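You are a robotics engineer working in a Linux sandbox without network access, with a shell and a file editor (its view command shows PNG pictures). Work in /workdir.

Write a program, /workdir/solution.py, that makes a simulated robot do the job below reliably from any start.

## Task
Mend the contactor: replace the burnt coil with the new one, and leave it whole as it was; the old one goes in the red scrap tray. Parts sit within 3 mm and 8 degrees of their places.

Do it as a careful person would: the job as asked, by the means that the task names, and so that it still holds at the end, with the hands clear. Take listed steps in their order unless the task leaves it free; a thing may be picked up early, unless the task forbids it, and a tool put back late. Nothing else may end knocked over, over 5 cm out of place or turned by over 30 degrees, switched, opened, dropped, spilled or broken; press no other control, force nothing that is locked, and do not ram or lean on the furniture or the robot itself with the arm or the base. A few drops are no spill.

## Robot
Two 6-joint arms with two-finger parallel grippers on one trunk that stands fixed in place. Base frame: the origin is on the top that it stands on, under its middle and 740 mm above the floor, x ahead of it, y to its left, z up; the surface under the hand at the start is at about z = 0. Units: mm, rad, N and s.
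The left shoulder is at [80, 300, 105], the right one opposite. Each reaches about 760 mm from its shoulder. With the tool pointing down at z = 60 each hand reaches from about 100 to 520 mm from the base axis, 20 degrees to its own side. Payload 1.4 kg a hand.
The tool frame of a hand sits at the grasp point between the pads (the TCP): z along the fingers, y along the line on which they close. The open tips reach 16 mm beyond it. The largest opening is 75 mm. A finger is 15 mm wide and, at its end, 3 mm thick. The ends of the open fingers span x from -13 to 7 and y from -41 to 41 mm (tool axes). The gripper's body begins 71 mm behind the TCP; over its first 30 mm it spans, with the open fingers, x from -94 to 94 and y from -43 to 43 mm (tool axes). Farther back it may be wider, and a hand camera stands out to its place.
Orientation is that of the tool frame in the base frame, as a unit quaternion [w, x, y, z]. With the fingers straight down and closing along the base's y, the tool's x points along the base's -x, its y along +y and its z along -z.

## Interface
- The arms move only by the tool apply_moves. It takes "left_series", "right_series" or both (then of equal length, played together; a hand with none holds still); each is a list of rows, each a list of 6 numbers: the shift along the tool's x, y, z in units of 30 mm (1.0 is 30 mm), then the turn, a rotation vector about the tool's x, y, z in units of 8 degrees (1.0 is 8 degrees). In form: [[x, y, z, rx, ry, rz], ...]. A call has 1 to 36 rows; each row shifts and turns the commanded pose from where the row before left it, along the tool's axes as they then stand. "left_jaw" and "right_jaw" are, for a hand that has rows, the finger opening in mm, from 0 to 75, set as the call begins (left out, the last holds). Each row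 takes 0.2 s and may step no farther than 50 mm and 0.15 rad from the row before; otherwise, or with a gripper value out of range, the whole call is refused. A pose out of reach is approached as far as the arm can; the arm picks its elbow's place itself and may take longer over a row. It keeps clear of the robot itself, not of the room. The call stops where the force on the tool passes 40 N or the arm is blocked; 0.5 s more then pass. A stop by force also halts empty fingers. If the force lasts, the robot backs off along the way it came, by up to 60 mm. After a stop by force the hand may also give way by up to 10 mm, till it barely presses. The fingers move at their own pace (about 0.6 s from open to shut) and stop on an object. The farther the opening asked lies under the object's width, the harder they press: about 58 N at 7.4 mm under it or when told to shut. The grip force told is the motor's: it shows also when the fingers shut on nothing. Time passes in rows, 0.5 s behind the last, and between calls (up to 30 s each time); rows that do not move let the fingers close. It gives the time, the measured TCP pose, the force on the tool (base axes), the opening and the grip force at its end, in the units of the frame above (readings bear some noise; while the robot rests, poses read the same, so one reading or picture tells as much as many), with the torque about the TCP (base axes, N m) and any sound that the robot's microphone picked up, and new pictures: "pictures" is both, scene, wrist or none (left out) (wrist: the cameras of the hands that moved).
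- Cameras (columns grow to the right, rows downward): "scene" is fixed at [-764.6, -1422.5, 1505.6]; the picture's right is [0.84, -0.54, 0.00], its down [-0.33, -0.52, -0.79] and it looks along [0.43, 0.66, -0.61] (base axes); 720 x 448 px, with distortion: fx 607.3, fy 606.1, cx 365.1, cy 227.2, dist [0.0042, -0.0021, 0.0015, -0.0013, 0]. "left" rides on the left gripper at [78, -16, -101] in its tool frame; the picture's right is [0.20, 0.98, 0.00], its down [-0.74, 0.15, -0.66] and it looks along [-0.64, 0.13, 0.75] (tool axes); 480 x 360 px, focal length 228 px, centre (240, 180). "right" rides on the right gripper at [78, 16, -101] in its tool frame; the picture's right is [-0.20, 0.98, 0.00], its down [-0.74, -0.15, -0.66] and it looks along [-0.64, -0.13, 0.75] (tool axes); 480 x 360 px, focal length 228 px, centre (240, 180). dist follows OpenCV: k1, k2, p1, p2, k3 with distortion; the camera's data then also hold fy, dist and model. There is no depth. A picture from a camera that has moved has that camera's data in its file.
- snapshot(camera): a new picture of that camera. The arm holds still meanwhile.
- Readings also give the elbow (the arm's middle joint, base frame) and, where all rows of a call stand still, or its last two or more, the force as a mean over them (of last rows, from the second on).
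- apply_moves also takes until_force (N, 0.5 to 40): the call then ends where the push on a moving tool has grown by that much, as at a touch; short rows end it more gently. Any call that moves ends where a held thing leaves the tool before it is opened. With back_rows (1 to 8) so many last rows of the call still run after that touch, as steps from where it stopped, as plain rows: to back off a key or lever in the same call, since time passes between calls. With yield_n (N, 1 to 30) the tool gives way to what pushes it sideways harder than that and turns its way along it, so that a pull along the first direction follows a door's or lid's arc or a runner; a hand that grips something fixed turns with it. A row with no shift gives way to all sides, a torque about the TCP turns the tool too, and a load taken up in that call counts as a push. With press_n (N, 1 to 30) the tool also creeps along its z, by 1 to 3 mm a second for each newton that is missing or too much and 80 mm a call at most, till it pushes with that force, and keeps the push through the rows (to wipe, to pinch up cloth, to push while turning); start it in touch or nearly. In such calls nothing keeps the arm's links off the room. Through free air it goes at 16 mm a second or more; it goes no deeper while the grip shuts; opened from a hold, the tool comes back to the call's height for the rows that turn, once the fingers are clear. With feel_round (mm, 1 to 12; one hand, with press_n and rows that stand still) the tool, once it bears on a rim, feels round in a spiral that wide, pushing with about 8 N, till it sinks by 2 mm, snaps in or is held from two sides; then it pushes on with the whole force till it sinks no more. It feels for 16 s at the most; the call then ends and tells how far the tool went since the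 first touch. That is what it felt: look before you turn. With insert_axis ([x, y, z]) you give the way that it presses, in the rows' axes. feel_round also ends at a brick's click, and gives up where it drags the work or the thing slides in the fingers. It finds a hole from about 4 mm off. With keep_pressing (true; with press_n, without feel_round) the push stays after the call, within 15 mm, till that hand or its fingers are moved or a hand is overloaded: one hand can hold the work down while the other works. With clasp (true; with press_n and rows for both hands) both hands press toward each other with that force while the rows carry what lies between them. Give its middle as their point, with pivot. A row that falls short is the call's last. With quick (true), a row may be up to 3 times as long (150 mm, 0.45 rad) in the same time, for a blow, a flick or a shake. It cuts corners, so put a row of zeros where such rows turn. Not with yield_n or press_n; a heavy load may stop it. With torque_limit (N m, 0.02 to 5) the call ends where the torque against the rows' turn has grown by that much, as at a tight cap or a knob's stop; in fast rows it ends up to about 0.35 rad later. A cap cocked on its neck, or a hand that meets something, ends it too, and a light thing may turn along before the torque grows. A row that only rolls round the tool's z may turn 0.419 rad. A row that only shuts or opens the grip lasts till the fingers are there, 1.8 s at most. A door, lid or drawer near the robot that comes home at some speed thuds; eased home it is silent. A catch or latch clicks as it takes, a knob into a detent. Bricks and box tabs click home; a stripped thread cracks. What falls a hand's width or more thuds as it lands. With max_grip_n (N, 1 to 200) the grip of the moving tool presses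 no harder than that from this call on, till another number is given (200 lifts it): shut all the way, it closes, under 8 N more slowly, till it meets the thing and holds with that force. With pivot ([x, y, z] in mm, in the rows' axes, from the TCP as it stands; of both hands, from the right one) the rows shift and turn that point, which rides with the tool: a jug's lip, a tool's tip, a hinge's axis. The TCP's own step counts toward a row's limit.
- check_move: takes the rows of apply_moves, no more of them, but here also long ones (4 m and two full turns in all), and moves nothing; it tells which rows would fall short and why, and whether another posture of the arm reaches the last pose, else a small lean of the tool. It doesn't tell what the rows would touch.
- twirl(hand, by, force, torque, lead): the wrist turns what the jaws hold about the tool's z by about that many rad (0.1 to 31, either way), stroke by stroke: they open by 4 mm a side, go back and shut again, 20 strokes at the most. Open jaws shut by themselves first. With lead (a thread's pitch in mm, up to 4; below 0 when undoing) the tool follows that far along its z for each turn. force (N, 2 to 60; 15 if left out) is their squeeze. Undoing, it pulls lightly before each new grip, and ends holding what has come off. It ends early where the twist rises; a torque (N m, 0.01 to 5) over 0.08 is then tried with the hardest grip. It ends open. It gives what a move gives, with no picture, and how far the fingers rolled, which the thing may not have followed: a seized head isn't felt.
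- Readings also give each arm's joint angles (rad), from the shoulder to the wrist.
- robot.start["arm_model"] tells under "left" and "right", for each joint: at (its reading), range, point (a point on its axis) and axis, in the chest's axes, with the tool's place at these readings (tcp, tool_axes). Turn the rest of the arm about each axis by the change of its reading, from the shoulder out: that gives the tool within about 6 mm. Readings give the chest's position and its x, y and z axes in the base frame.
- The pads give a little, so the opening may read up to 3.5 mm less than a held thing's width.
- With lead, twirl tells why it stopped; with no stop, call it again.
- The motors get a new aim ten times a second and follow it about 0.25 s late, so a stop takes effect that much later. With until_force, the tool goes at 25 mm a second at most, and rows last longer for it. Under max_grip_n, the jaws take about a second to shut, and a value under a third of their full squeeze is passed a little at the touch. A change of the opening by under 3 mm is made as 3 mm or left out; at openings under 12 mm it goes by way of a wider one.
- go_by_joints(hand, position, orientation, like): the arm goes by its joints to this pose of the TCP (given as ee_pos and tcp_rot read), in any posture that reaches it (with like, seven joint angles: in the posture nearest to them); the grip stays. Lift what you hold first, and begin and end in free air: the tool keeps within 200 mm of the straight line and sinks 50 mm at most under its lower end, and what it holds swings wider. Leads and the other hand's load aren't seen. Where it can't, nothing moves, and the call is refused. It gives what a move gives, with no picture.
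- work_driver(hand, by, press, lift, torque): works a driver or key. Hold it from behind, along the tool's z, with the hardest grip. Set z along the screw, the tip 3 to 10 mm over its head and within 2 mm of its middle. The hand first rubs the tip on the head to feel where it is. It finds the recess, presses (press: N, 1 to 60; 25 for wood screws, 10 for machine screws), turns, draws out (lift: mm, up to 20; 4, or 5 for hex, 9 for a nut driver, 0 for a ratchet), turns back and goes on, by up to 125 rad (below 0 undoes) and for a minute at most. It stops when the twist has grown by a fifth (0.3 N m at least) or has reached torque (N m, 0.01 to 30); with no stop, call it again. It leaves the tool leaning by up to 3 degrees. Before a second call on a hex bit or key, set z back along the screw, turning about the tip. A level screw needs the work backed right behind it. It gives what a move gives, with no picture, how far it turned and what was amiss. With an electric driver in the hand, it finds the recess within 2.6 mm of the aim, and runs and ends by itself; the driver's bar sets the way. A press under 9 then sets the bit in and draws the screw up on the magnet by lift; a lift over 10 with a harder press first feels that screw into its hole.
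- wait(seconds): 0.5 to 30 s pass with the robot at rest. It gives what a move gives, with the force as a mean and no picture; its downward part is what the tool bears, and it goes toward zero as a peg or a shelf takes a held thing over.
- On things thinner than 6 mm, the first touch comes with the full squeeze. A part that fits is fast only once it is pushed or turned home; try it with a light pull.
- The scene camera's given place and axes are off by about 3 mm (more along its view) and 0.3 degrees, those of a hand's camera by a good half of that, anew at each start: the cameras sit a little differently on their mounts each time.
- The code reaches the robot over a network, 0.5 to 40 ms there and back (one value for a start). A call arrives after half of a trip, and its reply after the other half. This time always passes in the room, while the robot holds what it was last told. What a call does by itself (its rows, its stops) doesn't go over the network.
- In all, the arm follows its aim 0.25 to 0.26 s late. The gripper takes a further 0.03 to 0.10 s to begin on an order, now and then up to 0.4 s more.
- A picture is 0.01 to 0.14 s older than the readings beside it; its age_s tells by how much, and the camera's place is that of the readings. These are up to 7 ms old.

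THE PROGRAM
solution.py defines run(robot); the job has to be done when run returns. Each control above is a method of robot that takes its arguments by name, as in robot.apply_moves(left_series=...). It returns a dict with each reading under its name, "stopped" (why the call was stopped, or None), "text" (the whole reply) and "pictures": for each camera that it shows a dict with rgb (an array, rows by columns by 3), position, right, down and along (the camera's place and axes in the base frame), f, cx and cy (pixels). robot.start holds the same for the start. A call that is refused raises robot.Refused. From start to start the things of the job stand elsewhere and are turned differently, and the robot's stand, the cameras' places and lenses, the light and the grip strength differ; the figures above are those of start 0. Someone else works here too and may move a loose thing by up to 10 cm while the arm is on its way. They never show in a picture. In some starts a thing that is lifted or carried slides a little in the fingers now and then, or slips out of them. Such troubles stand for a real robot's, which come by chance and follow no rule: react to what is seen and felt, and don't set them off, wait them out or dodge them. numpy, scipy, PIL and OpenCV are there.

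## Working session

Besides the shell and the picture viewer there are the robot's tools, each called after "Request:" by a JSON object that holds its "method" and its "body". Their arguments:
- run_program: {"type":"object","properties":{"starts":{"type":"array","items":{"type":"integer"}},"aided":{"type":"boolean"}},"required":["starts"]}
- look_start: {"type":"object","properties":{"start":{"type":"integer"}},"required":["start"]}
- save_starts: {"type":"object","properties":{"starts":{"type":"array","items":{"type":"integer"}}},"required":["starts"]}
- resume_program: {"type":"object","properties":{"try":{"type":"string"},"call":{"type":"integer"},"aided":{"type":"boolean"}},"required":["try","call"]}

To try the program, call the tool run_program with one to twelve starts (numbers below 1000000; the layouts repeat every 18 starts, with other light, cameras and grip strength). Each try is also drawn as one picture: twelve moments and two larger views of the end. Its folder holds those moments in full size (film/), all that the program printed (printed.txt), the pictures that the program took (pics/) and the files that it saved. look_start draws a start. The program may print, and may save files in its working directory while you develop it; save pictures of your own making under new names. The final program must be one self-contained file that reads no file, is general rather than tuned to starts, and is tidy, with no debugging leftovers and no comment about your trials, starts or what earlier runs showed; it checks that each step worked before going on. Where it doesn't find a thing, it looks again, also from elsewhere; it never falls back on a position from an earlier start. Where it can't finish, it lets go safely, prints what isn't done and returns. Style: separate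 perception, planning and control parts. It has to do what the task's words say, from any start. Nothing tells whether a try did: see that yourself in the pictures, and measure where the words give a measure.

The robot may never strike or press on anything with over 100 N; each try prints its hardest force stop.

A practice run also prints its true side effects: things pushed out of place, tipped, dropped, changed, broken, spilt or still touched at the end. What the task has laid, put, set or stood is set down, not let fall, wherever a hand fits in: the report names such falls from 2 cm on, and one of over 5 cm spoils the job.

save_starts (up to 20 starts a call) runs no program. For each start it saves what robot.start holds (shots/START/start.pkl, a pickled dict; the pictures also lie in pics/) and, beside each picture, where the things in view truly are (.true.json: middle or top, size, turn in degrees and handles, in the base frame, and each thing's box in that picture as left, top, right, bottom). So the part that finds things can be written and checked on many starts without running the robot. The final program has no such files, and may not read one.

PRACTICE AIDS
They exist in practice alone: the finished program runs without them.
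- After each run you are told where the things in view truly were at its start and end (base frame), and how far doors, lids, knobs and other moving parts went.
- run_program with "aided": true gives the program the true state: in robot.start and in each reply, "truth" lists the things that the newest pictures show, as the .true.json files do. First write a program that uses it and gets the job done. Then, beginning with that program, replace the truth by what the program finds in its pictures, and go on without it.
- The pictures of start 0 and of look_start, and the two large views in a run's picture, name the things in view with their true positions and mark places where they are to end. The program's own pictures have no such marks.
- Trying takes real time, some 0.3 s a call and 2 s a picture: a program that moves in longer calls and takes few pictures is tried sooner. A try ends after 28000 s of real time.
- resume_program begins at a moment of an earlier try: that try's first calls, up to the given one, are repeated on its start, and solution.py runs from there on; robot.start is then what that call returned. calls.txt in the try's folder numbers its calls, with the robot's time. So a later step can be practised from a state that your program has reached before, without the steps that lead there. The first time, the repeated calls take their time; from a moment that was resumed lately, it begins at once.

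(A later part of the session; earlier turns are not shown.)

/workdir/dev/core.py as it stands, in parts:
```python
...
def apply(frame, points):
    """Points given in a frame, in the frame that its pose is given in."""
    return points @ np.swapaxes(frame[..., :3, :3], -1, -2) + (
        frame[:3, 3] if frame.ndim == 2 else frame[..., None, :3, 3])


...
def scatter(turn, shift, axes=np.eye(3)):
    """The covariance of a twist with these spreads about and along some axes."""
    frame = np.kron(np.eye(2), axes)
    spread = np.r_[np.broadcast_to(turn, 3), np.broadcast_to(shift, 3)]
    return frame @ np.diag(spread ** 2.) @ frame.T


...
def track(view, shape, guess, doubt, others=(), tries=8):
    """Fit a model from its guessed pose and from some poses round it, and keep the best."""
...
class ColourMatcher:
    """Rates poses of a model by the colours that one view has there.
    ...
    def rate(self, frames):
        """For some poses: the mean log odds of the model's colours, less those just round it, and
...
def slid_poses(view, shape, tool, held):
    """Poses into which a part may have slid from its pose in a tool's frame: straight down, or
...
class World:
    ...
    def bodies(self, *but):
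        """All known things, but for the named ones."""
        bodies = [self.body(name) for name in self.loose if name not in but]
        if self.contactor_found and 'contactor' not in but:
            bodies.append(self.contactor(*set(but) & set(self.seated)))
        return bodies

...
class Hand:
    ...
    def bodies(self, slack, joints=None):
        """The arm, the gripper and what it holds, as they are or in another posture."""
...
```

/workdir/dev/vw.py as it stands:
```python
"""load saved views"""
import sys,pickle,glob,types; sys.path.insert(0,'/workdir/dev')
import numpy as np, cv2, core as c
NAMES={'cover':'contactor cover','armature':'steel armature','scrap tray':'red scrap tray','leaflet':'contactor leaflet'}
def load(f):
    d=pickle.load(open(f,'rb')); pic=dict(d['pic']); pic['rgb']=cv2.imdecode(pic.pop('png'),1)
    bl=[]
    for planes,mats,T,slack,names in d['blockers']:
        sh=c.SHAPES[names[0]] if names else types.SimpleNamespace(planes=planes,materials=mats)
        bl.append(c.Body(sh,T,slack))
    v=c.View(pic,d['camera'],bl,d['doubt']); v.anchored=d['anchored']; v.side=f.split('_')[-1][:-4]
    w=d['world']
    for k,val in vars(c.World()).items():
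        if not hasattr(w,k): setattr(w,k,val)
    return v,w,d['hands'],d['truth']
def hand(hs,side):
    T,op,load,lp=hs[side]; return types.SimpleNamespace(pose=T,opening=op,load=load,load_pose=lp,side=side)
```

```bash
cd /workdir/src; sed -n 1,398p 2_perception.py
```

```text
# =============================================================================
# Perception
# =============================================================================

def tone(rgb):
    """Colours as brightness and two hues, on a log scale where lighting only adds."""
    level = np.log(np.asarray(rgb, np.float32) + 15)
    red, green, blue = np.moveaxis(level, -1, 0)
    return np.stack([level.mean(-1), red - green, blue - green], -1)


def bell(values, mean, spread):
    """A normal density, but for a constant factor."""
    spread = np.asarray(spread, np.float32)
    return np.exp(-.5 * (((values - mean) / spread) ** 2).sum(-1)) / spread.prod()


TONES = tone([colour for colour, _, _ in MATERIALS.values()])
TONE_SPREADS = np.array([(light, hue, hue) for _, light, hue in MATERIALS.values()], np.float32)
GLARE = np.array([.45 if name in GLOSSY else .1 for name in MATERIALS], np.float32)[:, None, None]


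class Match(namedtuple('Match', 'pose quality information support')):
    """Where a model fits, the share of its edges that the picture shows there, the inverse
    covariance of a twist about its centre, and the number of edge points that were used."""

    def proof(self):
        """The quality, which counts the less the fewer points bear it out."""
        return self.quality * self.support / (self.support + 30)


def reported_camera(picture):
    return pose_from_axes([picture[k] for k in ('right', 'down', 'along')], picture['position'])


def scatter(turn, shift, axes=np.eye(3)):
    """The covariance of a twist with these spreads about and along some axes."""
    frame = np.kron(np.eye(2), axes)
    spread = np.r_[np.broadcast_to(turn, 3), np.broadcast_to(shift, 3)]
    return frame @ np.diag(spread ** 2.) @ frame.T


def about(centre):
    """The matrix that restates a twist about the origin as one about a centre."""
    return np.block([[np.eye(3), np.zeros((3, 3))], [np.cross(centre, np.eye(3)), np.eye(3)]])


def entries(eye, rays, body):
    """For each solid of a body and each ray: at how many ray lengths it enters, or inf."""
    eye = apply(inv(body.pose), eye).astype(np.float32)
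    planes = body.shape.planes.transpose(1, 0, 2)
    height = np.float32(body.slack) - planes[..., :3] @ eye - planes[..., 3]
    slope = planes[..., :3] @ (rays @ body.pose[:3, :3]).astype(np.float32).T
    reach = height[..., None] / np.where(np.abs(slope) < 1e-9, np.float32(1e-9), slope)
    enter = np.where(slope < 0, reach, 0).max(0)
    leave = np.where(slope >= 0, reach, np.inf).min(0)
    return np.where(enter < leave, enter, np.inf)


def cast(eye, rays, bodies):
    """Depth and material of what rays meet of some bodies: inf and the bench if nothing."""
    depths = np.vstack([np.full(len(rays), np.inf)]
                       + [entries(eye, rays, body._replace(slack=0)) for body in bodies])
    materials = np.concatenate([[BENCH]] + [body.shape.materials for body in bodies])
    return depths.min(0), materials[depths.argmin(0)]


class View:
    """A picture, the pose of its camera, and the robot's parts that may block it."""

    def __init__(self, picture, camera, blockers, doubt=np.zeros((6, 6))):
        self.camera, self.eye, self.blockers = camera, camera[:3, 3], blockers
        self.doubt = doubt      # covariance of the camera's pose, as a twist about the origin
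        self.anchored = False   # whether that pose has been corrected by this very picture
        self.focal = np.array([picture['f'], picture.get('fy', picture['f'])])
        self.middle = np.array([picture['cx'], picture['cy']]) - .5
        self.size = np.array(picture['rgb'].shape[1::-1])
        image = np.asarray(picture['rgb'], np.float32)
        if picture.get('dist') is not None:
            lens = np.r_[np.c_[np.diag(self.focal), self.middle], [[0, 0, 1]]]
            image = cv2.undistort(image, lens, np.array(picture['dist'], float))
        self.image = cv2.GaussianBlur(image, (0, 0), .6)

    def doubt_at(self, point):
        """How far off a thing at a point may seem, for the camera's pose not being known."""
        return about(point) @ self.doubt @ about(point).T

    def project(self, points):
        """Pixels and depths of points."""
        local = (points - self.eye) @ self.camera[:3, :3]
        pixels = local[..., :2] / np.maximum(local[..., 2:], 1) * self.focal + self.middle
        return pixels, local[..., 2]

    def scale_at(self, point):
        """Pixels per mm at a point."""
        return self.focal[0] / max(self.project(point)[1], 90)

    def rays(self, pixels):
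        plane = (pixels - self.middle) / self.focal
        return np.c_[plane, np.ones(len(plane))] @ self.camera[:3, :3].T

    def inside(self, pixels):
        return ((pixels > 2) & (pixels < self.size - 3)).all(-1)

    def colours(self, pixels):
        where = pixels.astype(np.float32)
        return cv2.remap(self.image, where[..., 0], where[..., 1], cv2.INTER_CUBIC,
                         borderMode=cv2.BORDER_REPLICATE).clip(0)

    def sees(self, points, others):
        """Which points lie in the picture with nothing in front of them."""
        pixels, depth = self.project(points)
        seen = (depth > 20) & self.inside(pixels)
        for body in [*others, *self.blockers]:
            seen[seen] = (entries(self.eye, points[seen] - self.eye, body) >= 1).all(0)
        return seen

    def paint(self, rate):
        """A picture of values that are worked out from the rays of every fourth pixel."""
        pixels = np.mgrid[2:self.size[0]:4, 2:self.size[1]:4].T
        values = np.float32(rate(self.rays(pixels.reshape(-1, 2)))).T.reshape(*pixels.shape[:2], -1)
        return cv2.resize(values, tuple(self.size), interpolation=cv2.INTER_NEAREST)

    def blocked(self, others):
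        """A mask of the pixels that the robot or some other bodies cover."""
        return self.paint(lambda rays: sum(np.isfinite(entries(self.eye, rays, body)).any(0)
                                           for body in [*others, *self.blockers])) > 0

    def edginess(self, pixels, normals):
        """How sure it is that edges with some normals run through some pixels, or next to them."""
        slopes = np.stack(np.gradient(self.image, axis=(1, 0)), -1)
        ways, whole = np.float32(polygon(0, 0, 1, 16)[:8]).T, (slopes ** 2).sum((2, 3))[..., None]
        sure = ((slopes @ ways) ** 2).sum(2) ** 3 / (whole + 1) ** 2 / (whole + 100)
        column, row = np.moveaxis(np.clip(pixels + .5, 0, self.size - 1).astype(int), -1, 0)
        way = np.abs(normals @ ways).argmax(1)
        return cv2.GaussianBlur(sure, (0, 0), 1.6)[row, column, way] * self.inside(pixels)

    def lighting(self):
        """The picture's brightness and colour cast, told by how the bench looks in it."""
        pixels = np.mgrid[2:self.size[0]:4, 2:self.size[1]:4].T.reshape(-1, 2)
        rays = self.rays(pixels)
        ground = self.eye + rays * self.eye[2] / np.maximum(-rays[:, 2:], 1e-3)
        near = (np.abs(ground[:, :2] - (250, 0)) < (300, 500)).all(1)
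        tones = tone(self.image[pixels[near, 1], pixels[near, 0]]) - TONES[BENCH]
        tint = np.zeros(3)
        for spread in ((.5, .08, .1), (.4, .05, .07), (.3, .04, .05)):
            weight = np.exp(-.5 * (((tones - tint) / spread) ** 2).sum(1))
            tint = weight @ tones / (weight.sum() + 10)
        return tint.astype(np.float32)

    @cached_property
    def tones(self):
        """The picture's tones as under a standard light. Glare has no hue."""
        tones = tone(self.image) - self.lighting()
        tones[self.image.min(2) > 240, 1:] = 0
        return tones

    @cached_property
    def odds(self):
        """Per material and pixel, the log odds that the pixel shows that material."""
        tones = self.tones
        density = np.array([bell(tones, mean, spread) for mean, spread in zip(TONES, TONE_SPREADS)])
        for name, colour in SHEENS:
            density[list(MATERIALS).index(name)] += .4 * bell(tones, tone(colour), (.2, .11, .15))
        return np.log((1 - GLARE) * density / (.5 * density[BENCH] + 3) + GLARE).clip(max=2.5)


def edge_points(view, shape, frame, others):
    """Points on a model's visible edges, with normals, weights and the materials beside them."""
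    ends = apply(frame, shape.edges)
    span = np.linalg.norm(np.diff(view.project(ends)[0], axis=1)[:, 0], axis=1)
    counts = np.clip(np.round((span - 1.5) / 2.5), 0, 150).astype(int)
    edge = np.repeat(np.arange(len(ends)), counts)
    rank = np.arange(len(edge)) - np.repeat(np.cumsum(counts) - counts, counts)
    along = ends[edge, 1] - ends[edge, 0]
    points = ends[edge, 0] + along * ((rank + .8) / (counts[edge] + .6))[:, None]
    seen = view.sees(points, [Body(shape, frame, -.25), *others])
    points, along, edge = points[seen], along[seen], edge[seen]
    pixels = view.project(points)[0]
    tangents = view.project(points + .01 * along)[0] - pixels
    normals = tangents[:, ::-1] * (-1, 1) / np.linalg.norm(tangents, axis=1, keepdims=True)

    # Edges that run side by side in the picture blur together, and those that coincide count once.
    pairs = cKDTree(pixels).query_pairs(2.8, output_type='ndarray')
    i, j = np.r_[pairs, pairs[:, ::-1]].T
    gap = np.abs(((pixels[i] - pixels[j]) * normals[i]).sum(1))
    near = (edge[i] != edge[j]) & (np.abs((normals[i] * normals[j]).sum(1)) > .9) & (gap < 2.2)
    weights = 1 / (1 + np.bincount(i[near], minlength=len(points)) / 2)
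    weights[i[near & (gap > .4)]] /= 2

    beside = np.r_[pixels - 1.3 * normals, pixels + 1.3 * normals]
    sides = cast(view.eye, view.rays(beside), [Body(shape, frame), *others, *view.blockers])[1]
    return points, normals, weights, sides.reshape(2, -1)


def edge_evidence(view, pixels, normals, sides, reach):
    """Offsets along the normals at which the picture has an edge, and how well each one fits."""
    steps = np.arange(-reach - 2, reach + 2.01, .5)
    across = pixels[:, None] + steps[:, None] * normals[:, None]
    tangents = (normals[:, ::-1] * (1, -1))[:, None]
    profile = sum(view.colours(across + k * tangents) for k in (-1.2, 0, 1.2)) / 3
    slope = np.linalg.norm(profile[:, 4:-2] - profile[:, 2:-4], axis=2)
    before, peak, after = slope[:, :-2], slope[:, 1:-1], slope[:, 2:]
    bend = np.minimum(before - 2 * peak + after, -1e-6)
    offsets = steps[4:-4] + np.clip(.25 * (before - after) / bend, -.3, .3)
    strength = ((peak >= after) & (peak > before)) * peak ** 2 / (peak ** 2 + 64)

    tones = tone(profile)
    jump = tones[:, 7:-1] - tones[:, 1:-7]
    expected = (TONES[sides[1]] - TONES[sides[0]])[:, None]
    spread = np.hypot(*TONE_SPREADS[sides])[:, None] * (1, .8, .8) + .15 * np.abs(expected)
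    jump, expected = jump / spread, expected / spread
    scale = np.clip((jump * expected).sum(2) / ((expected ** 2).sum(2) + 1e-6), .6, 1.2)
    likeness = np.exp(-.5 * ((jump - scale[..., None] * expected) ** 2).sum(2))
    unknown_ground = np.where((sides == BENCH).any(0), .2, .05)[:, None]
    return offsets, strength * np.minimum(1, unknown_ground + 1.5 * likeness)


def fit(view, shape, guess, doubt, others=(), reaches=(4, 2.5, 1.5), twist=np.zeros(6)):
    """Pull a model from a guess, known with some doubt, onto the picture's edges."""
    centre, prior = apply(guess, shape.centre), inv(doubt)
    for reach in reaches:
        frame = twisted(guess, twist, centre)
        points, normals, weights, sides = edge_points(view, shape, frame, others)
        if len(points) < 10:
            return Match(guess, 0., np.zeros((6, 6)), 0.)
        model, pixels = apply(inv(frame), points), view.project(points)[0]
        offsets, evidence = edge_evidence(view, pixels, normals, sides, reach)
        for blur in reach * np.array([.5, .45, .4, .3, .25, .25]):
            points = apply(twisted(guess, twist, centre), model)
            moved, depth = view.project(points)
            misses = offsets - ((moved - pixels) * normals).sum(1, keepdims=True)
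            votes = evidence * np.exp(-.5 * (misses / blur) ** 2)
            best = np.arange(len(points)), votes.argmax(1)
            trust = weights * votes[best] * evidence[best] / (votes.sum(1) + .15)
            trust /= (2.5 * blur) ** 2
            slope = np.c_[normals * view.focal, -(normals * (moved - view.middle)).sum(1)]
            slope = slope / depth[:, None] @ view.camera[:3, :3].T
            jacobian = np.c_[np.cross(points - centre - twist[3:], slope), slope]
            information = jacobian.T @ (jacobian * trust[:, None])
            step = np.linalg.solve(information + prior,
                                   jacobian.T @ (trust * misses[best]) - prior @ twist)
            twist = np.r_[rotvec(rot(step[:3]) @ rot(twist[:3])), twist[3:] + step[3:]]
    shown = (evidence * np.exp(-.5 * (misses / .7) ** 2)).max(1)
    return Match(twisted(guess, twist, centre), weights @ shown / weights.sum(),
                 information, weights.sum())


def track(view, shape, guess, doubt, others=(), tries=8):
    """Fit a model from its guessed pose and from some poses round it, and keep the best."""
    twists = np.random.default_rng(0).multivariate_normal(np.zeros(6), doubt, tries)
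    matches = [fit(view, shape, guess, doubt, others, twist=twist)
               for twist in [np.zeros(6), *twists]]
    centre = apply(guess, shape.centre)

    def merit(match):
        twist = twist_between(guess, match.pose, centre)
        return match.quality - .004 * twist @ np.linalg.solve(doubt, twist)

    return max(matches, key=merit)


def fit_jointly(views, shape, guess, doubt, others):
    """Fit a model to one view after the other, each of which adds to what is known of its pose.

    The last view has to bear the others out, unless it shows too little."""
    matches = []
    for view in views:
        centre = apply(guess, shape.centre)
        seeming = doubt + view.doubt_at(centre)
        longest = max(6, shape.size * view.scale_at(centre) / 13)
        reaches = [reach for reach in (20, 14, 9, 6, 4, 2.5, 1.5) if reach <= longest]
        match = fit(view, shape, guess, seeming, others, reaches)
        twist = doubt @ np.linalg.solve(seeming, twist_between(guess, match.pose, centre))
        noise = 2 * inv(match.information + inv(scatter(10, 3000)))
        guess, doubt = twisted(guess, twist, centre), doubt - doubt @ inv(seeming + noise) @ doubt
        matches.append(match)
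    support = np.array([match.support for match in matches])
    quality = support @ [match.quality for match in matches] / (support.sum() + 1e-6)
    if support[-1] > 60:
        quality = min(quality, 2 * matches[-1].quality)
    return matches[-1]._replace(quality=quality, support=support.sum())


SIGHTS = Rotation.random(600, 0).as_matrix()   # frames whose z are directions from all round


@lru_cache
def aspects(shape):
    """For each of the sights, points with their materials: 120 on a shape, and 40 just round it."""
    cells, found = np.argwhere(np.ones((26, 26))), []
    for sight in SIGHTS:
        outline = (shape.corners - shape.centre) @ sight[:, :2]
        spots = outline.min(0) + (cells / cells.max() * 1.2 - .1) * np.ptp(outline, axis=0)
        eye = shape.centre + 3000 * sight[:, 2]
        rays = shape.centre + spots @ sight[:, :2].T - eye
        depth, materials = cast(eye, rays, [Body(shape)])
        hit = np.isfinite(depth)
        gap, nearest = cKDTree(cells[hit]).query(cells)
        materials[~hit] = np.bincount(materials[hit]).argmax()
        chosen = [np.flatnonzero(mask)[np.linspace(0, mask.sum() - 1, count).astype(int)]
                  for mask, count in ((hit, 120), ((gap > 1.1) & (gap < 3), 40))]
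        found.append(np.c_[eye + rays * depth[hit][nearest, None], materials][np.r_[*chosen]])
    return np.float32(found)[..., :3], np.int16(found)[..., 3]


class ColourMatcher:
    """Rates poses of a model by the colours that one view has there.

    Other bodies are masked out, but for the ground: those on which the thing may lie."""

    def __init__(self, view, shape, others, ground):
        self.view, self.shape = view, shape
        depth, behind = view.paint(lambda rays: cast(view.eye, rays, ground)).transpose(2, 0, 1)
        explained = np.take_along_axis(view.odds, behind.astype(int)[None], 0).clip(0)
        self.odds = np.pad(view.odds - explained * (behind != BENCH), ((0, 0), (1, 1), (1, 1)))
        self.depth = np.pad(np.where(view.blocked(others), 0, depth), 1)
        self.foreign = np.pad((behind == BENCH) & (view.tones[..., 1] < .16) & bool(ground), 1)

    def rate(self, frames):
        """For some poses: the mean log odds of the model's colours, less those just round it, and
        the share of the model that shows."""
        if len(frames) > 2000:
            return np.hstack([self.rate(half) for half in np.array_split(frames, 2)])
        towards = (self.view.eye - apply(frames, self.shape.centre[None])) @ frames[:, :3, :3]
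        sight = (towards[:, 0] @ SIGHTS[:, :, 2].T).argmax(1)
        points, materials = (values[sight] for values in aspects(self.shape))
        pixels, depth = self.view.project(apply(frames, points))
        column, row = np.moveaxis(np.clip(pixels + 1.5, 0, self.view.size + 1).astype(int), 2, 0)
        shows = (depth > 5) & (depth < self.depth[row, column] + 5)
        odds = self.odds[materials, row, column] * shows
        off_the_bench = ((4 * self.foreign[row, column] - 2) * shows)[:, 120:].mean(1).clip(0)
        return np.array([odds[:, :120].mean(1) - odds[:, 120:].clip(0).mean(1) / 2 - off_the_bench,
                         shows[:, :120].mean(1)])


class Terrain:
    """The heights of the bench and of some bodies on it."""

    def __init__(self, bodies):
        self.heights = np.zeros((1200, 1200), np.float32)
        solids = [apply(body.pose, solid) for body in bodies for solid in body.shape.solids]
        for solid in sorted(solids, key=lambda solid: solid[:, 2].max()):
            cv2.fillConvexPoly(self.heights, cv2.convexHull(self._cells(solid)), solid[:, 2].max())

    @staticmethod
    def _cells(points):
        return (points[..., :2] / 1.5 + 600.5).clip(0, 1199).astype(np.int32)

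    def settle(self, shape, frames):
        """The poses in which a shape comes to rest if it is lowered from some poses and let tip."""
        if len(frames) > 2000:
            return np.concatenate([self.settle(shape, half) for half in np.array_split(frames, 2)])
        turns, middles = frames[:, :3, :3].copy(), apply(frames, shape.mass_centre[None])
        todo = np.arange(len(frames))
        for step in (0, .25, .2, .2, .15, .1, .07, .05, .03, .02, .01, .005, 0):
            arms = (shape.skin - shape.mass_centre) @ turns[todo].transpose(0, 2, 1)
            column, row = np.moveaxis(self._cells(middles[todo] + arms), 2, 0)
            needs = self.heights[row, column] - arms[..., 2]
            level, give = needs.max(1, keepdims=True), 6 * step + .03
            load = np.exp((needs - level) / give)[..., None]
            load, arms = load / load.sum(1, keepdims=True), arms[..., :2]
            prop = (load * arms).sum(1, keepdims=True)
            stiffness = (load * (arms - prop)).transpose(0, 2, 1) @ (arms - prop) / give
            lean = np.linalg.solve(stiffness + np.eye(2), prop.transpose(0, 2, 1))[..., 0]
            lean *= np.minimum(1, step / (np.linalg.norm(lean, axis=1, keepdims=True) + 1e-9))
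            turns[todo] = rot(np.c_[lean[:, 1], -lean[:, 0], 0 * level]) @ turns[todo]
            moved, middles[todo, :, 2] = np.abs(middles[todo, :, 2] - level)[:, 0], level
            todo = todo if len(todo) < len(frames) or step else todo[moved > .5]
            if not len(todo):
                break
        return pose(turns, middles[:, 0] - turns @ shape.mass_centre)


def grid(step, reach):
    """Level shifts on a square grid, up to so many steps each way."""
    line = np.arange(-reach, reach + 1) * step
    return np.array([(x, y, 0) for x in line for y in line])


def turns(degrees):
    """Upright poses over the origin, at some headings."""
    return upright(yaw=np.radians(degrees))


def strewn(middle, radius, stances=np.eye(4)[None], yaw=0, swing=np.pi):
    """Some stances, strewn all over a disc, at headings that lie within a swing of a yaw."""
    count = int(np.clip(radius ** 2 / 5, 300 + 300 * swing, 12000) * np.sqrt(len(stances)))
    area, bearing, turn = np.random.default_rng(0).random((3, count))
    x, y = radius * np.sqrt(area) * [np.cos(2 * np.pi * bearing), np.sin(2 * np.pi * bearing)]
    places = upright(middle[0] + x, middle[1] + y, 0, yaw + swing * (2 * turn - 1))
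    return places @ np.resize(stances, places.shape)


class Sighting(namedtuple('Sighting', 'score match')):
    """A place where a model fits, with the scores of its colours and of its edges."""
```

```bash
cd /workdir/dev; export OMP_NUM_THREADS=1 OPENBLAS_NUM_THREADS=1; cat > slidck.py <<'E'
"""slidck.py part/2: collect the hypotheses of measure_held wherever the firm fit is poor"""
from vw import *
import re,os
def cases():
    for run in sorted(glob.glob('/workdir/runs/02[5-8]_*')+glob.glob('/workdir/runs/03[2-9]_*')):
        if run.endswith('028_start76') : lim=600
        else: lim=9999
        for l in open(run+'/log.txt'):
            m=re.match(r'\[ *(\d+) t.*\] +held (.*) (True|False)(SLID)? q ([\d.]+)',l)
            if m and int(m[1])<lim and (m[4] or float(m[5])<.45):
                for f in glob.glob(f'{run}/vw/{int(m[1]):03d}_*'):
                    if 'scene' not in f: yield f
out=[]
for f in list(cases())[int(sys.argv[1])::2]:
    try:
        v,w,hs,truth=load(f); d=pickle.load(open(f,'rb')); h=hand(hs,v.side); g=d['gripped'][v.side]
    except Exception as e: print(f,e); continue
    if not h.load: continue
    shape,tool,others=c.SHAPES[h.load],h.pose,w.bodies()
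    firm=c.scatter((.008,.012,.008),(1.2,1.2,1),tool[:3,:3]); loose=c.scatter((.012,.05,.012),(2.5,1.5,2.5),tool[:3,:3])
    v.blockers=[b for b in v.blockers if b.shape is not shape]
    ms=[c.track(v,shape,tool@g,firm,others,4),c.track(v,shape,tool@h.load_pose,loose,others)]
    if ms[1].quality>=.5: continue
    ms+=[c.fit(v,shape,fr,loose,others) for fr in c.slid_poses(v,shape,tool,h.load_pose)]
    P=np.array([m.pose for m in ms]); rate=c.ColourMatcher(v,shape,(),()).rate(P)
    t=truth.get(NAMES.get(h.load,h.load))
    if not t or d['C'] is None: continue
    e=c.apply(c.inv(w.calibration.contactor)@P,shape.centre[None])[:,0]-c.apply(c.inv(d['C']),np.array(t['centre']))
    out.append(dict(f=f,name=h.load,q=np.array([m.quality for m in ms]),n=np.array([m.support for m in ms]),rate=rate,err=e,rel=c.inv(tool)@P,g=g,lp=h.load_pose,anch=v.anchored,tilt=np.degrees(np.arccos(P[:,2,2].clip(-1,1))),ttilt=t.get('tilt'),tool=tool))
pickle.dump(out,open(f'/tmp/slid{sys.argv[1]}.pkl','wb')); print(len(out))
E
time (python slidck.py 0 > /tmp/s0.txt 2>&1 & python slidck.py 1 > /tmp/s1.txt 2>&1; wait); tail -3 /tmp/s0.txt /tmp/s1.txt
```

```text
real	1m50.954s
user	3m27.928s
sys	0m3.248s
tail: option used in invalid context -- 3
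```

```bash
cd /workdir/dev; export OMP_NUM_THREADS=1 OPENBLAS_NUM_THREADS=1; tail -n 2 /tmp/s0.txt /tmp/s1.txt; cat > t.py <<'E'
from vw import *
np.set_printoptions(precision=1,suppress=True,linewidth=200)
D=sorted(sum((pickle.load(open(f'/tmp/slid{i}.pkl','rb')) for i in (0,1)),[]),key=lambda d:d['f'])
print(len(D))
for d in D:
    sh=c.SHAPES[d['name']]; q=d['q']; k=1+q[1:].argmax()
    ctr=c.apply(d['rel'],sh.centre[None])[:,0]; was=c.apply(d['lp'],sh.centre)
    disp=np.linalg.norm(ctr-was,axis=1); e=np.linalg.norm(d['err'],axis=1)
    if disp[k]<7 and e[0]<12: continue
    if q[k]<q[0]+.0: continue
    took=q[k]>max(q[0]+.1,.28)
    print(d['f'].split('runs/')[1][:-10].replace('_start','_').replace('/vw',''),d['name'][:8],'A' if d['anch'] else '-','TOOK' if took else '    ',f'firm q{q[0]:.2f} c{d["rate"][0,0]:5.2f} e{e[0]:4.1f} | loose q{q[1]:.2f} | slid q{q[k]:.2f} c{d["rate"][0,k]:5.2f} e{e[k]:4.1f} d{ctr[k]-was} tilt {d["tilt"][k]:.0f}/{d["ttilt"]}', 'RIGHT' if e[k]<e[0] else 'wrong')
E
python t.py
```

```text
==> /tmp/s0.txt <==
50

==> /tmp/s1.txt <==
45
95
025_15/186 armature A      firm q0.20 c 0.54 e 9.4 | loose q0.21 | slid q0.29 c 0.84 e24.2 d[-13.2  -0.4  15.9] tilt 92/89 wrong
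025_15/304 cover A TOOK firm q0.19 c 0.40 e35.5 | loose q0.23 | slid q0.70 c 1.52 e 1.7 d[19.4  0.4 28. ] tilt 1/1 RIGHT
025_15/307 cover A TOOK firm q0.33 c 1.22 e14.6 | loose q0.33 | slid q0.70 c 1.52 e 1.6 d[15.4  0.2  0.1] tilt 1/1 RIGHT
025_15/310 cover A TOOK firm q0.36 c 0.89 e15.3 | loose q0.36 | slid q0.86 c 1.76 e 3.0 d[15.6  0.2 -0.3] tilt 7/7 RIGHT
025_15/315 cover A TOOK firm q0.39 c 0.91 e15.7 | loose q0.39 | slid q0.86 c 1.74 e 2.9 d[15.5  0.3 -0.5] tilt 7/7 RIGHT
025_15/319 cover - TOOK firm q0.36 c 1.09 e17.2 | loose q0.36 | slid q0.70 c 1.61 e 9.4 d[15.4  0.3 -0.3] tilt 6/6 RIGHT
025_29/039 cover A TOOK firm q0.25 c 1.32 e 9.2 | loose q0.29 | slid q0.63 c 1.66 e 1.9 d[ 1.5 -1.3 12.5] tilt 1/0 RIGHT
025_29/140 new coil A TOOK firm q0.25 c 0.18 e21.1 | loose q0.26 | slid q0.51 c 1.47 e 0.5 d[ 5.2 -0.4 21.5] tilt 0/0 RIGHT
026_22/179 armature - TOOK firm q0.32 c 1.02 e 7.8 | loose q0.33 | slid q0.46 c 0.83 e 6.2 d[ 3.6 -0.1 -8.2] tilt 0/0 RIGHT
026_22/505 armature A      firm q0.41 c 1.13 e 7.8 | loose q0.42 | slid q0.44 c 1.07 e29.1 d[ 6.9  0.7 23.2] tilt 17/178 wrong
026_27/03 cover - TOOK firm q0.14 c 0.84 e33.4 | loose q0.18 | slid q0.67 c 1.54 e 4.3 d[24.8 -0.8 25.6] tilt 0/1 RIGHT
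026_27/17 new coil A      firm q0.35 c 0.45 e 1.9 | loose q0.35 | slid q0.36 c 0.11 e10.1 d[ 1.1  0.2 11.7] tilt 16/180 wrong
026_34/314 burnt co A TOOK firm q0.27 c 0.96 e16.9 | loose q0.28 | slid q0.38 c 2.12 e 2.1 d[-4.5  1.4 15.8] tilt 169/1 RIGHT
027_54/128 armature A      firm q0.18 c 0.46 e 9.7 | loose q0.20 | slid q0.23 c 0.34 e12.9 d[ 4.8 -1.1 -6.3] tilt 90/90 wrong
027_58/255 new coil - TOOK firm q0.19 c 0.21 e 3.2 | loose q0.23 | slid q0.48 c 1.43 e19.7 d[10.4  0.8 19.2] tilt 2/1 wrong
027_59/280 cover - TOOK firm q0.21 c 0.74 e23.2 | loose q0.23 | slid q0.59 c 1.65 e 4.8 d[ 8.8  1.8 16.7] tilt 0/1 RIGHT
027_70/086 contact  A TOOK firm q0.10 c 0.35 e 8.3 | loose q0.10 | slid q0.30 c 2.10 e34.0 d[-6.4  3.1 32.8] tilt 122/123 wrong
027_70/089 contact  A TOOK firm q0.28 c 1.93 e35.1 | loose q0.40 | slid q0.44 c 1.74 e62.8 d[-3.6  2.4 27.8] tilt 91/91 wrong
027_70/116 contact  A TOOK firm q0.41 c 1.80 e60.1 | loose q0.44 | slid q0.53 c 1.88 e57.2 d[ 3.4  0.3 -2.3] tilt 92/91 RIGHT
027_70/18 contact  A      firm q0.09 c 0.34 e10.1 | loose q0.10 | slid q0.16 c 1.69 e42.7 d[-6.8 -0.3 42.3] tilt 124/124 wrong
027_70/18 contact  A      firm q0.12 c 0.24 e11.3 | loose q0.12 | slid q0.18 c 1.73 e48.2 d[-6.7 -0.3 42.1] tilt 92/94 wrong
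027_70/423 cover -      firm q0.18 c 1.16 e40.8 | loose q0.20 | slid q0.27 c 1.14 e59.3 d[-17.8  -0.1   8.3] tilt 106/180 wrong
027_70/426 cover -      firm q0.09 c 0.67 e42.7 | loose q0.10 | slid q0.23 c 1.68 e25.6 d[18.5 -0.1  8.6] tilt 91/179 RIGHT
027_70/45 cover -      firm q0.24 c 0.53 e23.5 | loose q0.24 | slid q0.29 c 1.20 e 3.2 d[-23.7   0.8   9.1] tilt 98/179 RIGHT
027_70/45 cover A      firm q0.20 c 0.46 e22.8 | loose q0.21 | slid q0.29 c 0.96 e13.1 d[-11.6  -2.3  16.3] tilt 4/106 RIGHT
027_71/280 cover - TOOK firm q0.14 c 0.47 e23.8 | loose q0.17 | slid q0.55 c 1.65 e 2.7 d[12.9 -0.5 21.8] tilt 2/1 RIGHT
028_74/03 cover A TOOK firm q0.25 c 0.75 e19.7 | loose q0.31 | slid q0.54 c 0.96 e 2.3 d[ 5.7 -2.  19.9] tilt 1/1 RIGHT
028_74/24 cover A TOOK firm q0.36 c 1.28 e 3.2 | loose q0.33 | slid q0.59 c 1.53 e 2.7 d[-6.7 -2.2  2. ] tilt 1/1 RIGHT
028_75/26 cover - TOOK firm q0.19 c 0.95 e10.2 | loose q0.19 | slid q0.50 c 1.38 e 2.1 d[11.1 -0.1 -3. ] tilt 2/2 RIGHT
028_76/207 new coil A TOOK firm q0.23 c 0.42 e17.6 | loose q0.26 | slid q0.57 c 1.55 e11.5 d[-6.1 -1.8 24.1] tilt 1/0 RIGHT
028_84/30 contact  A      firm q0.17 c 1.36 e 3.3 | loose q0.17 | slid q0.20 c 0.98 e 9.0 d[ 2.1 -0.   8.3] tilt 143/148 wrong
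028_84/31 contact  A      firm q0.18 c 1.40 e 3.3 | loose q0.21 | slid q0.22 c 1.01 e 5.0 d[5.5 0.7 4.7] tilt 91/98 wrong
032_101/176 new coil - TOOK firm q0.21 c 0.16 e26.7 | loose q0.27 | slid q0.74 c 1.50 e 2.7 d[ 5.9 -0.3 24.4] tilt 0/0 RIGHT
032_88/030 cover A TOOK firm q0.29 c 1.23 e 9.5 | loose q0.25 | slid q0.60 c 1.60 e 1.7 d[ 0.9 -0.2 12.4] tilt 1/1 RIGHT
032_88/107 burnt co A TOOK firm q0.28 c 0.58 e23.2 | loose q0.34 | slid q0.58 c 1.92 e 0.5 d[ 3.4 -0.  21.1] tilt 0/0 RIGHT
032_92/116 burnt co -      firm q0.41 c 1.60 e 9.3 | loose q0.41 | slid q0.43 c 1.61 e41.1 d[-9.6 -0.1 30.6] tilt 24/2 wrong
032_97/32 cover A TOOK firm q0.26 c 1.24 e27.7 | loose q0.26 | slid q0.65 c 1.54 e 2.4 d[15.7 -0.7 23.7] tilt 0/0 RIGHT
033_109/08 armature A TOOK firm q0.40 c 1.35 e15.3 | loose q0.44 | slid q0.75 c 1.54 e 1.1 d[ 3.6 -0.5 13.6] tilt 2/1 RIGHT
033_110/116 burnt co A TOOK firm q0.34 c 1.81 e 3.5 | loose q0.45 | slid q0.69 c 1.79 e33.6 d[-12.1  -1.3  30.4] tilt 22/1 wrong
033_110/119 burnt co -      firm q0.40 c 1.75 e43.8 | loose q0.41 | slid q0.41 c 1.73 e44.4 d[-0.8 -0.   0.8] tilt 5/20 wrong
033_112/149 new coil A TOOK firm q0.36 c 0.96 e 9.6 | loose q0.38 | slid q0.55 c 1.26 e13.9 d[-0.6 -0.7  7.6] tilt 1/1 wrong
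```

```bash
cd /workdir/dev; export OMP_NUM_THREADS=1 OPENBLAS_NUM_THREADS=1; cat > t.py <<'E'
from vw import *
np.set_printoptions(precision=1,suppress=True,linewidth=200)
D=sorted(sum((pickle.load(open(f'/tmp/slid{i}.pkl','rb')) for i in (0,1)),[]),key=lambda d:d['f'])
def pick(d,rule):
    q=d['q'].copy(); r=d['rate'][0]; sh=c.SHAPES[d['name']]
    ctr=c.apply(d['rel'],sh.centre[None])[:,0]; disp=np.linalg.norm(ctr-ctr[1],axis=1)
    ok=rule(r-r[1],disp); ok[:2]=True; q[~ok]=0
    k=1+q[1:].argmax()
    return k if q[k]>max(q[0]+.1,.28) else 0
for tag,rule in (('flat',lambda g,s:g>.1),('slope',lambda g,s:g>(s-7)/200)):
  print(tag)
  for d in D:
    a,b=pick(d,lambda g,s:g>-9),pick(d,rule); e=np.linalg.norm(d['err'],axis=1); sh=c.SHAPES[d['name']]
    ctr=c.apply(d['rel'],sh.centre[None])[:,0]
    if np.linalg.norm(ctr[a]-ctr[b])>1: print(d['f'].split('runs/')[1],d['name'],d['anch'],f'old {a} q{d["q"][a]:.2f} c{d["rate"][0,a]:.2f} e{d["err"][a]} new {b} q{d["q"][b]:.2f} c{d["rate"][0,b]:.2f} e{d["err"][b]}', f'c1 {d["rate"][0,1]:.2f}')
E
python t.py
```

```text
flat
026_start22/vw/179_right.pkl armature False old 69 q0.46 c0.83 e[1.6 1.2 5.8] new 0 q0.32 c1.02 e[ 5.6  5.3 -1. ] c1 1.03
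026_start22/vw/208_left.pkl armature True old 66 q0.51 c0.26 e[-1.2 -1.1 -1.8] new 61 q0.50 c0.40 e[ 1.9 -3.4 -4.4] c1 0.25
026_start22/vw/421_right.pkl armature True old 59 q0.54 c1.28 e[ 1.9 -0.3 -2.1] new 0 q0.39 c1.20 e[ 2.8  0.9 -0.4] c1 1.29
026_start22/vw/474_right.pkl armature True old 70 q0.50 c0.85 e[ 2.3 -0.8 -2.4] new 11 q0.43 c1.01 e[  7.3  -0.1 -30. ] c1 0.90
026_start22/vw/513_right.pkl armature True old 69 q0.49 c0.90 e[ 1.9 -1.  -3.8] new 1 q0.43 c1.30 e[ 7.3 -2.  -1.7] c1 1.30
026_start22/vw/748_left.pkl cover True old 53 q0.54 c1.59 e[-1.3 -1.   1.3] new 0 q0.23 c1.52 e[ 0.9 -1.7  1.9] c1 1.56
027_start58/vw/403_left.pkl cover True old 63 q0.73 c1.55 e[-1.6 -0.4  1.3] new 1 q0.35 c1.56 e[-1.2 -0.   2.5] c1 1.56
027_start70/vw/089_right.pkl contact carrier True old 11 q0.44 c1.74 e[ 23.  -14.6 -56.6] new 1 q0.40 c1.84 e[ 13.7  -7.7 -33.5] c1 1.84
027_start70/vw/116_right.pkl contact carrier True old 64 q0.53 c1.88 e[ -3.9   6.3 -56.8] new 0 q0.41 c1.80 e[ -6.4   8.  -59.2] c1 1.78
slope
026_start22/vw/179_right.pkl armature False old 69 q0.46 c0.83 e[1.6 1.2 5.8] new 0 q0.32 c1.02 e[ 5.6  5.3 -1. ] c1 1.03
026_start22/vw/474_right.pkl armature True old 70 q0.50 c0.85 e[ 2.3 -0.8 -2.4] new 64 q0.48 c0.90 e[ 2.9 -0.8 -1.1] c1 0.90
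026_start22/vw/513_right.pkl armature True old 69 q0.49 c0.90 e[ 1.9 -1.  -3.8] new 1 q0.43 c1.30 e[ 7.3 -2.  -1.7] c1 1.30
027_start70/vw/089_right.pkl contact carrier True old 11 q0.44 c1.74 e[ 23.  -14.6 -56.6] new 1 q0.40 c1.84 e[ 13.7  -7.7 -33.5] c1 1.84
```

```bash
cd /workdir/dev; export OMP_NUM_THREADS=1 OPENBLAS_NUM_THREADS=1; cat > t.py <<'E'
from vw import *
np.set_printoptions(precision=1,suppress=True,linewidth=200)
D=sorted(sum((pickle.load(open(f'/tmp/slid{i}.pkl','rb')) for i in (0,1)),[]),key=lambda d:d['f'])
def pick(d,rule):
    q=d['q'].copy(); r=d['rate'][0]; sh=c.SHAPES[d['name']]
    ctr=c.apply(d['rel'],sh.centre[None])[:,0]; disp=np.linalg.norm(ctr-ctr[0],axis=1)
    ok=rule(r-r[0],disp); ok[:2]=True; q[~ok]=0
    k=1+q[1:].argmax()
    return k if q[k]>max(q[0]+.1,.28) else 0
for tag,rule in (('far',lambda g,s:(g>.08)|(s<12)),('slope',lambda g,s:g>(s-10)/150)):
  print(tag)
  for d in D:
    a,b=pick(d,lambda g,s:g>-9),pick(d,rule); e=np.linalg.norm(d['err'],axis=1); sh=c.SHAPES[d['name']]
    ctr=c.apply(d['rel'],sh.centre[None])[:,0]
    if np.linalg.norm(ctr[a]-ctr[b])>1: print(d['f'].split('runs/')[1],d['name'],d['anch'],f'old {a} q{d["q"][a]:.2f} c{d["rate"][0,a]:.2f} e{d["err"][a]} new {b} q{d["q"][b]:.2f} c{d["rate"][0,b]:.2f} e{d["err"][b]} tilt {d["tilt"][b]:.0f}', f'c0 {d["rate"][0,0]:.2f}')
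d=[d for d in D if '110/vw/116' in d['f']][0]
for k in [0,1]+list(np.argsort(-d['q'])[:40]): print(k,d['q'][k].round(2),d['n'][k].round(),d['rate'][0,k].round(2),d['err'][k],d['tilt'][k].round())
E
python t.py
```

```text
far
027_start70/vw/089_right.pkl contact carrier True old 11 q0.44 c1.74 e[ 23.  -14.6 -56.6] new 1 q0.40 c1.84 e[ 13.7  -7.7 -33.5] tilt 91 c0 1.93
033_start110/vw/116_right.pkl burnt coil True old 63 q0.69 c1.79 e[ 25.3   2.1 -22. ] new 1 q0.45 c1.62 e[-2.4  2.8  1.7] tilt 2 c0 1.81
slope
026_start22/vw/179_right.pkl armature False old 69 q0.46 c0.83 e[1.6 1.2 5.8] new 0 q0.32 c1.02 e[ 5.6  5.3 -1. ] tilt 1 c0 1.02
027_start70/vw/089_right.pkl contact carrier True old 11 q0.44 c1.74 e[ 23.  -14.6 -56.6] new 1 q0.40 c1.84 e[ 13.7  -7.7 -33.5] tilt 91 c0 1.93
033_start110/vw/116_right.pkl burnt coil True old 63 q0.69 c1.79 e[ 25.3   2.1 -22. ] new 1 q0.45 c1.62 e[-2.4  2.8  1.7] tilt 2 c0 1.81
0 0.34 206.0 1.81 [ 1.9  1.  -2.8] 1.0
1 0.45 210.0 1.62 [-2.4  2.8  1.7] 2.0
63 0.69 67.0 1.79 [ 25.3   2.1 -22. ] 22.0
65 0.68 67.0 1.79 [ 24.8   2.1 -21.8] 22.0
59 0.68 65.0 1.79 [ 26.3   2.1 -22.4] 22.0
57 0.67 65.0 1.79 [ 25.4   2.1 -22. ] 22.0
55 0.62 56.0 1.79 [ 26.7   2.2 -22.6] 22.0
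1 0.45 210.0 1.62 [-2.4  2.8  1.7] 2.0
60 0.45 210.0 1.63 [-2.6  2.9  1.7] 2.0
54 0.45 210.0 1.62 [-2.7  2.9  1.8] 2.0
32 0.39 198.0 1.71 [ 0.3  1.7 -0.7] 5.0
42 0.39 111.0 1.49 [-2.8  3.  -1.3] 16.0
45 0.38 104.0 0.97 [ -4.1   2.3 -10.1] 22.0
67 0.38 134.0 1.5 [-6.   4.3  5.5] 11.0
58 0.38 135.0 1.5 [-5.8  4.3  5.4] 11.0
71 0.37 134.0 1.49 [-6.   4.4  5.5] 11.0
22 0.37 201.0 1.84 [ 2.4  0.9 -3. ] 1.0
69 0.37 133.0 1.49 [-5.8  4.3  5.4] 11.0
53 0.35 110.0 1.39 [-2.1  3.   2.5] 13.0
61 0.35 118.0 1.51 [-5.6  4.3  4.1] 15.0
66 0.35 108.0 1.39 [-2.4  3.   2.7] 13.0
70 0.34 105.0 1.49 [-5.4  4.2  4.1] 15.0
12 0.34 205.0 1.7 [ 1.6  1.  -1.3] 6.0
64 0.34 106.0 1.51 [-5.5  4.3  4.1] 15.0
56 0.34 109.0 1.51 [-5.7  4.3  4.2] 15.0
0 0.34 206.0 1.81 [ 1.9  1.  -2.8] 1.0
62 0.33 107.0 1.09 [-1.1  2.9  5.4] 15.0
68 0.33 119.0 1.22 [-5.1  4.3  5.6] 17.0
52 0.32 188.0 1.55 [-5.3  3.8  2.1] 9.0
36 0.29 206.0 0.74 [ -3.2   2.3 -14.8] 8.0
37 0.29 205.0 0.75 [ -2.9   2.2 -15.1] 8.0
14 0.29 204.0 1.1 [ 3.   0.9 -9.9] 10.0
15 0.29 204.0 1.1 [ 3.1  0.9 -9.9] 10.0
35 0.28 200.0 1.04 [-2.   2.1 -8.8] 10.0
27 0.28 201.0 0.81 [  1.    1.2 -17.6] 4.0
34 0.28 200.0 1.04 [-2.   2.1 -8.7] 10.0
9 0.27 217.0 0.65 [  1.3   3.4 -21.6] 18.0
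33 0.26 202.0 1.35 [-2.8  2.7 -3.3] 9.0
43 0.26 106.0 1.36 [-2.1  2.9 -5.2] 21.0
2 0.25 211.0 1.3 [2.1 3.4 0.3] 17.0
31 0.24 194.0 0.12 [  0.6   1.6 -30.1] 0.0
19 0.23 219.0 0.59 [ -1.3   2.7 -19.8] 11.0
```

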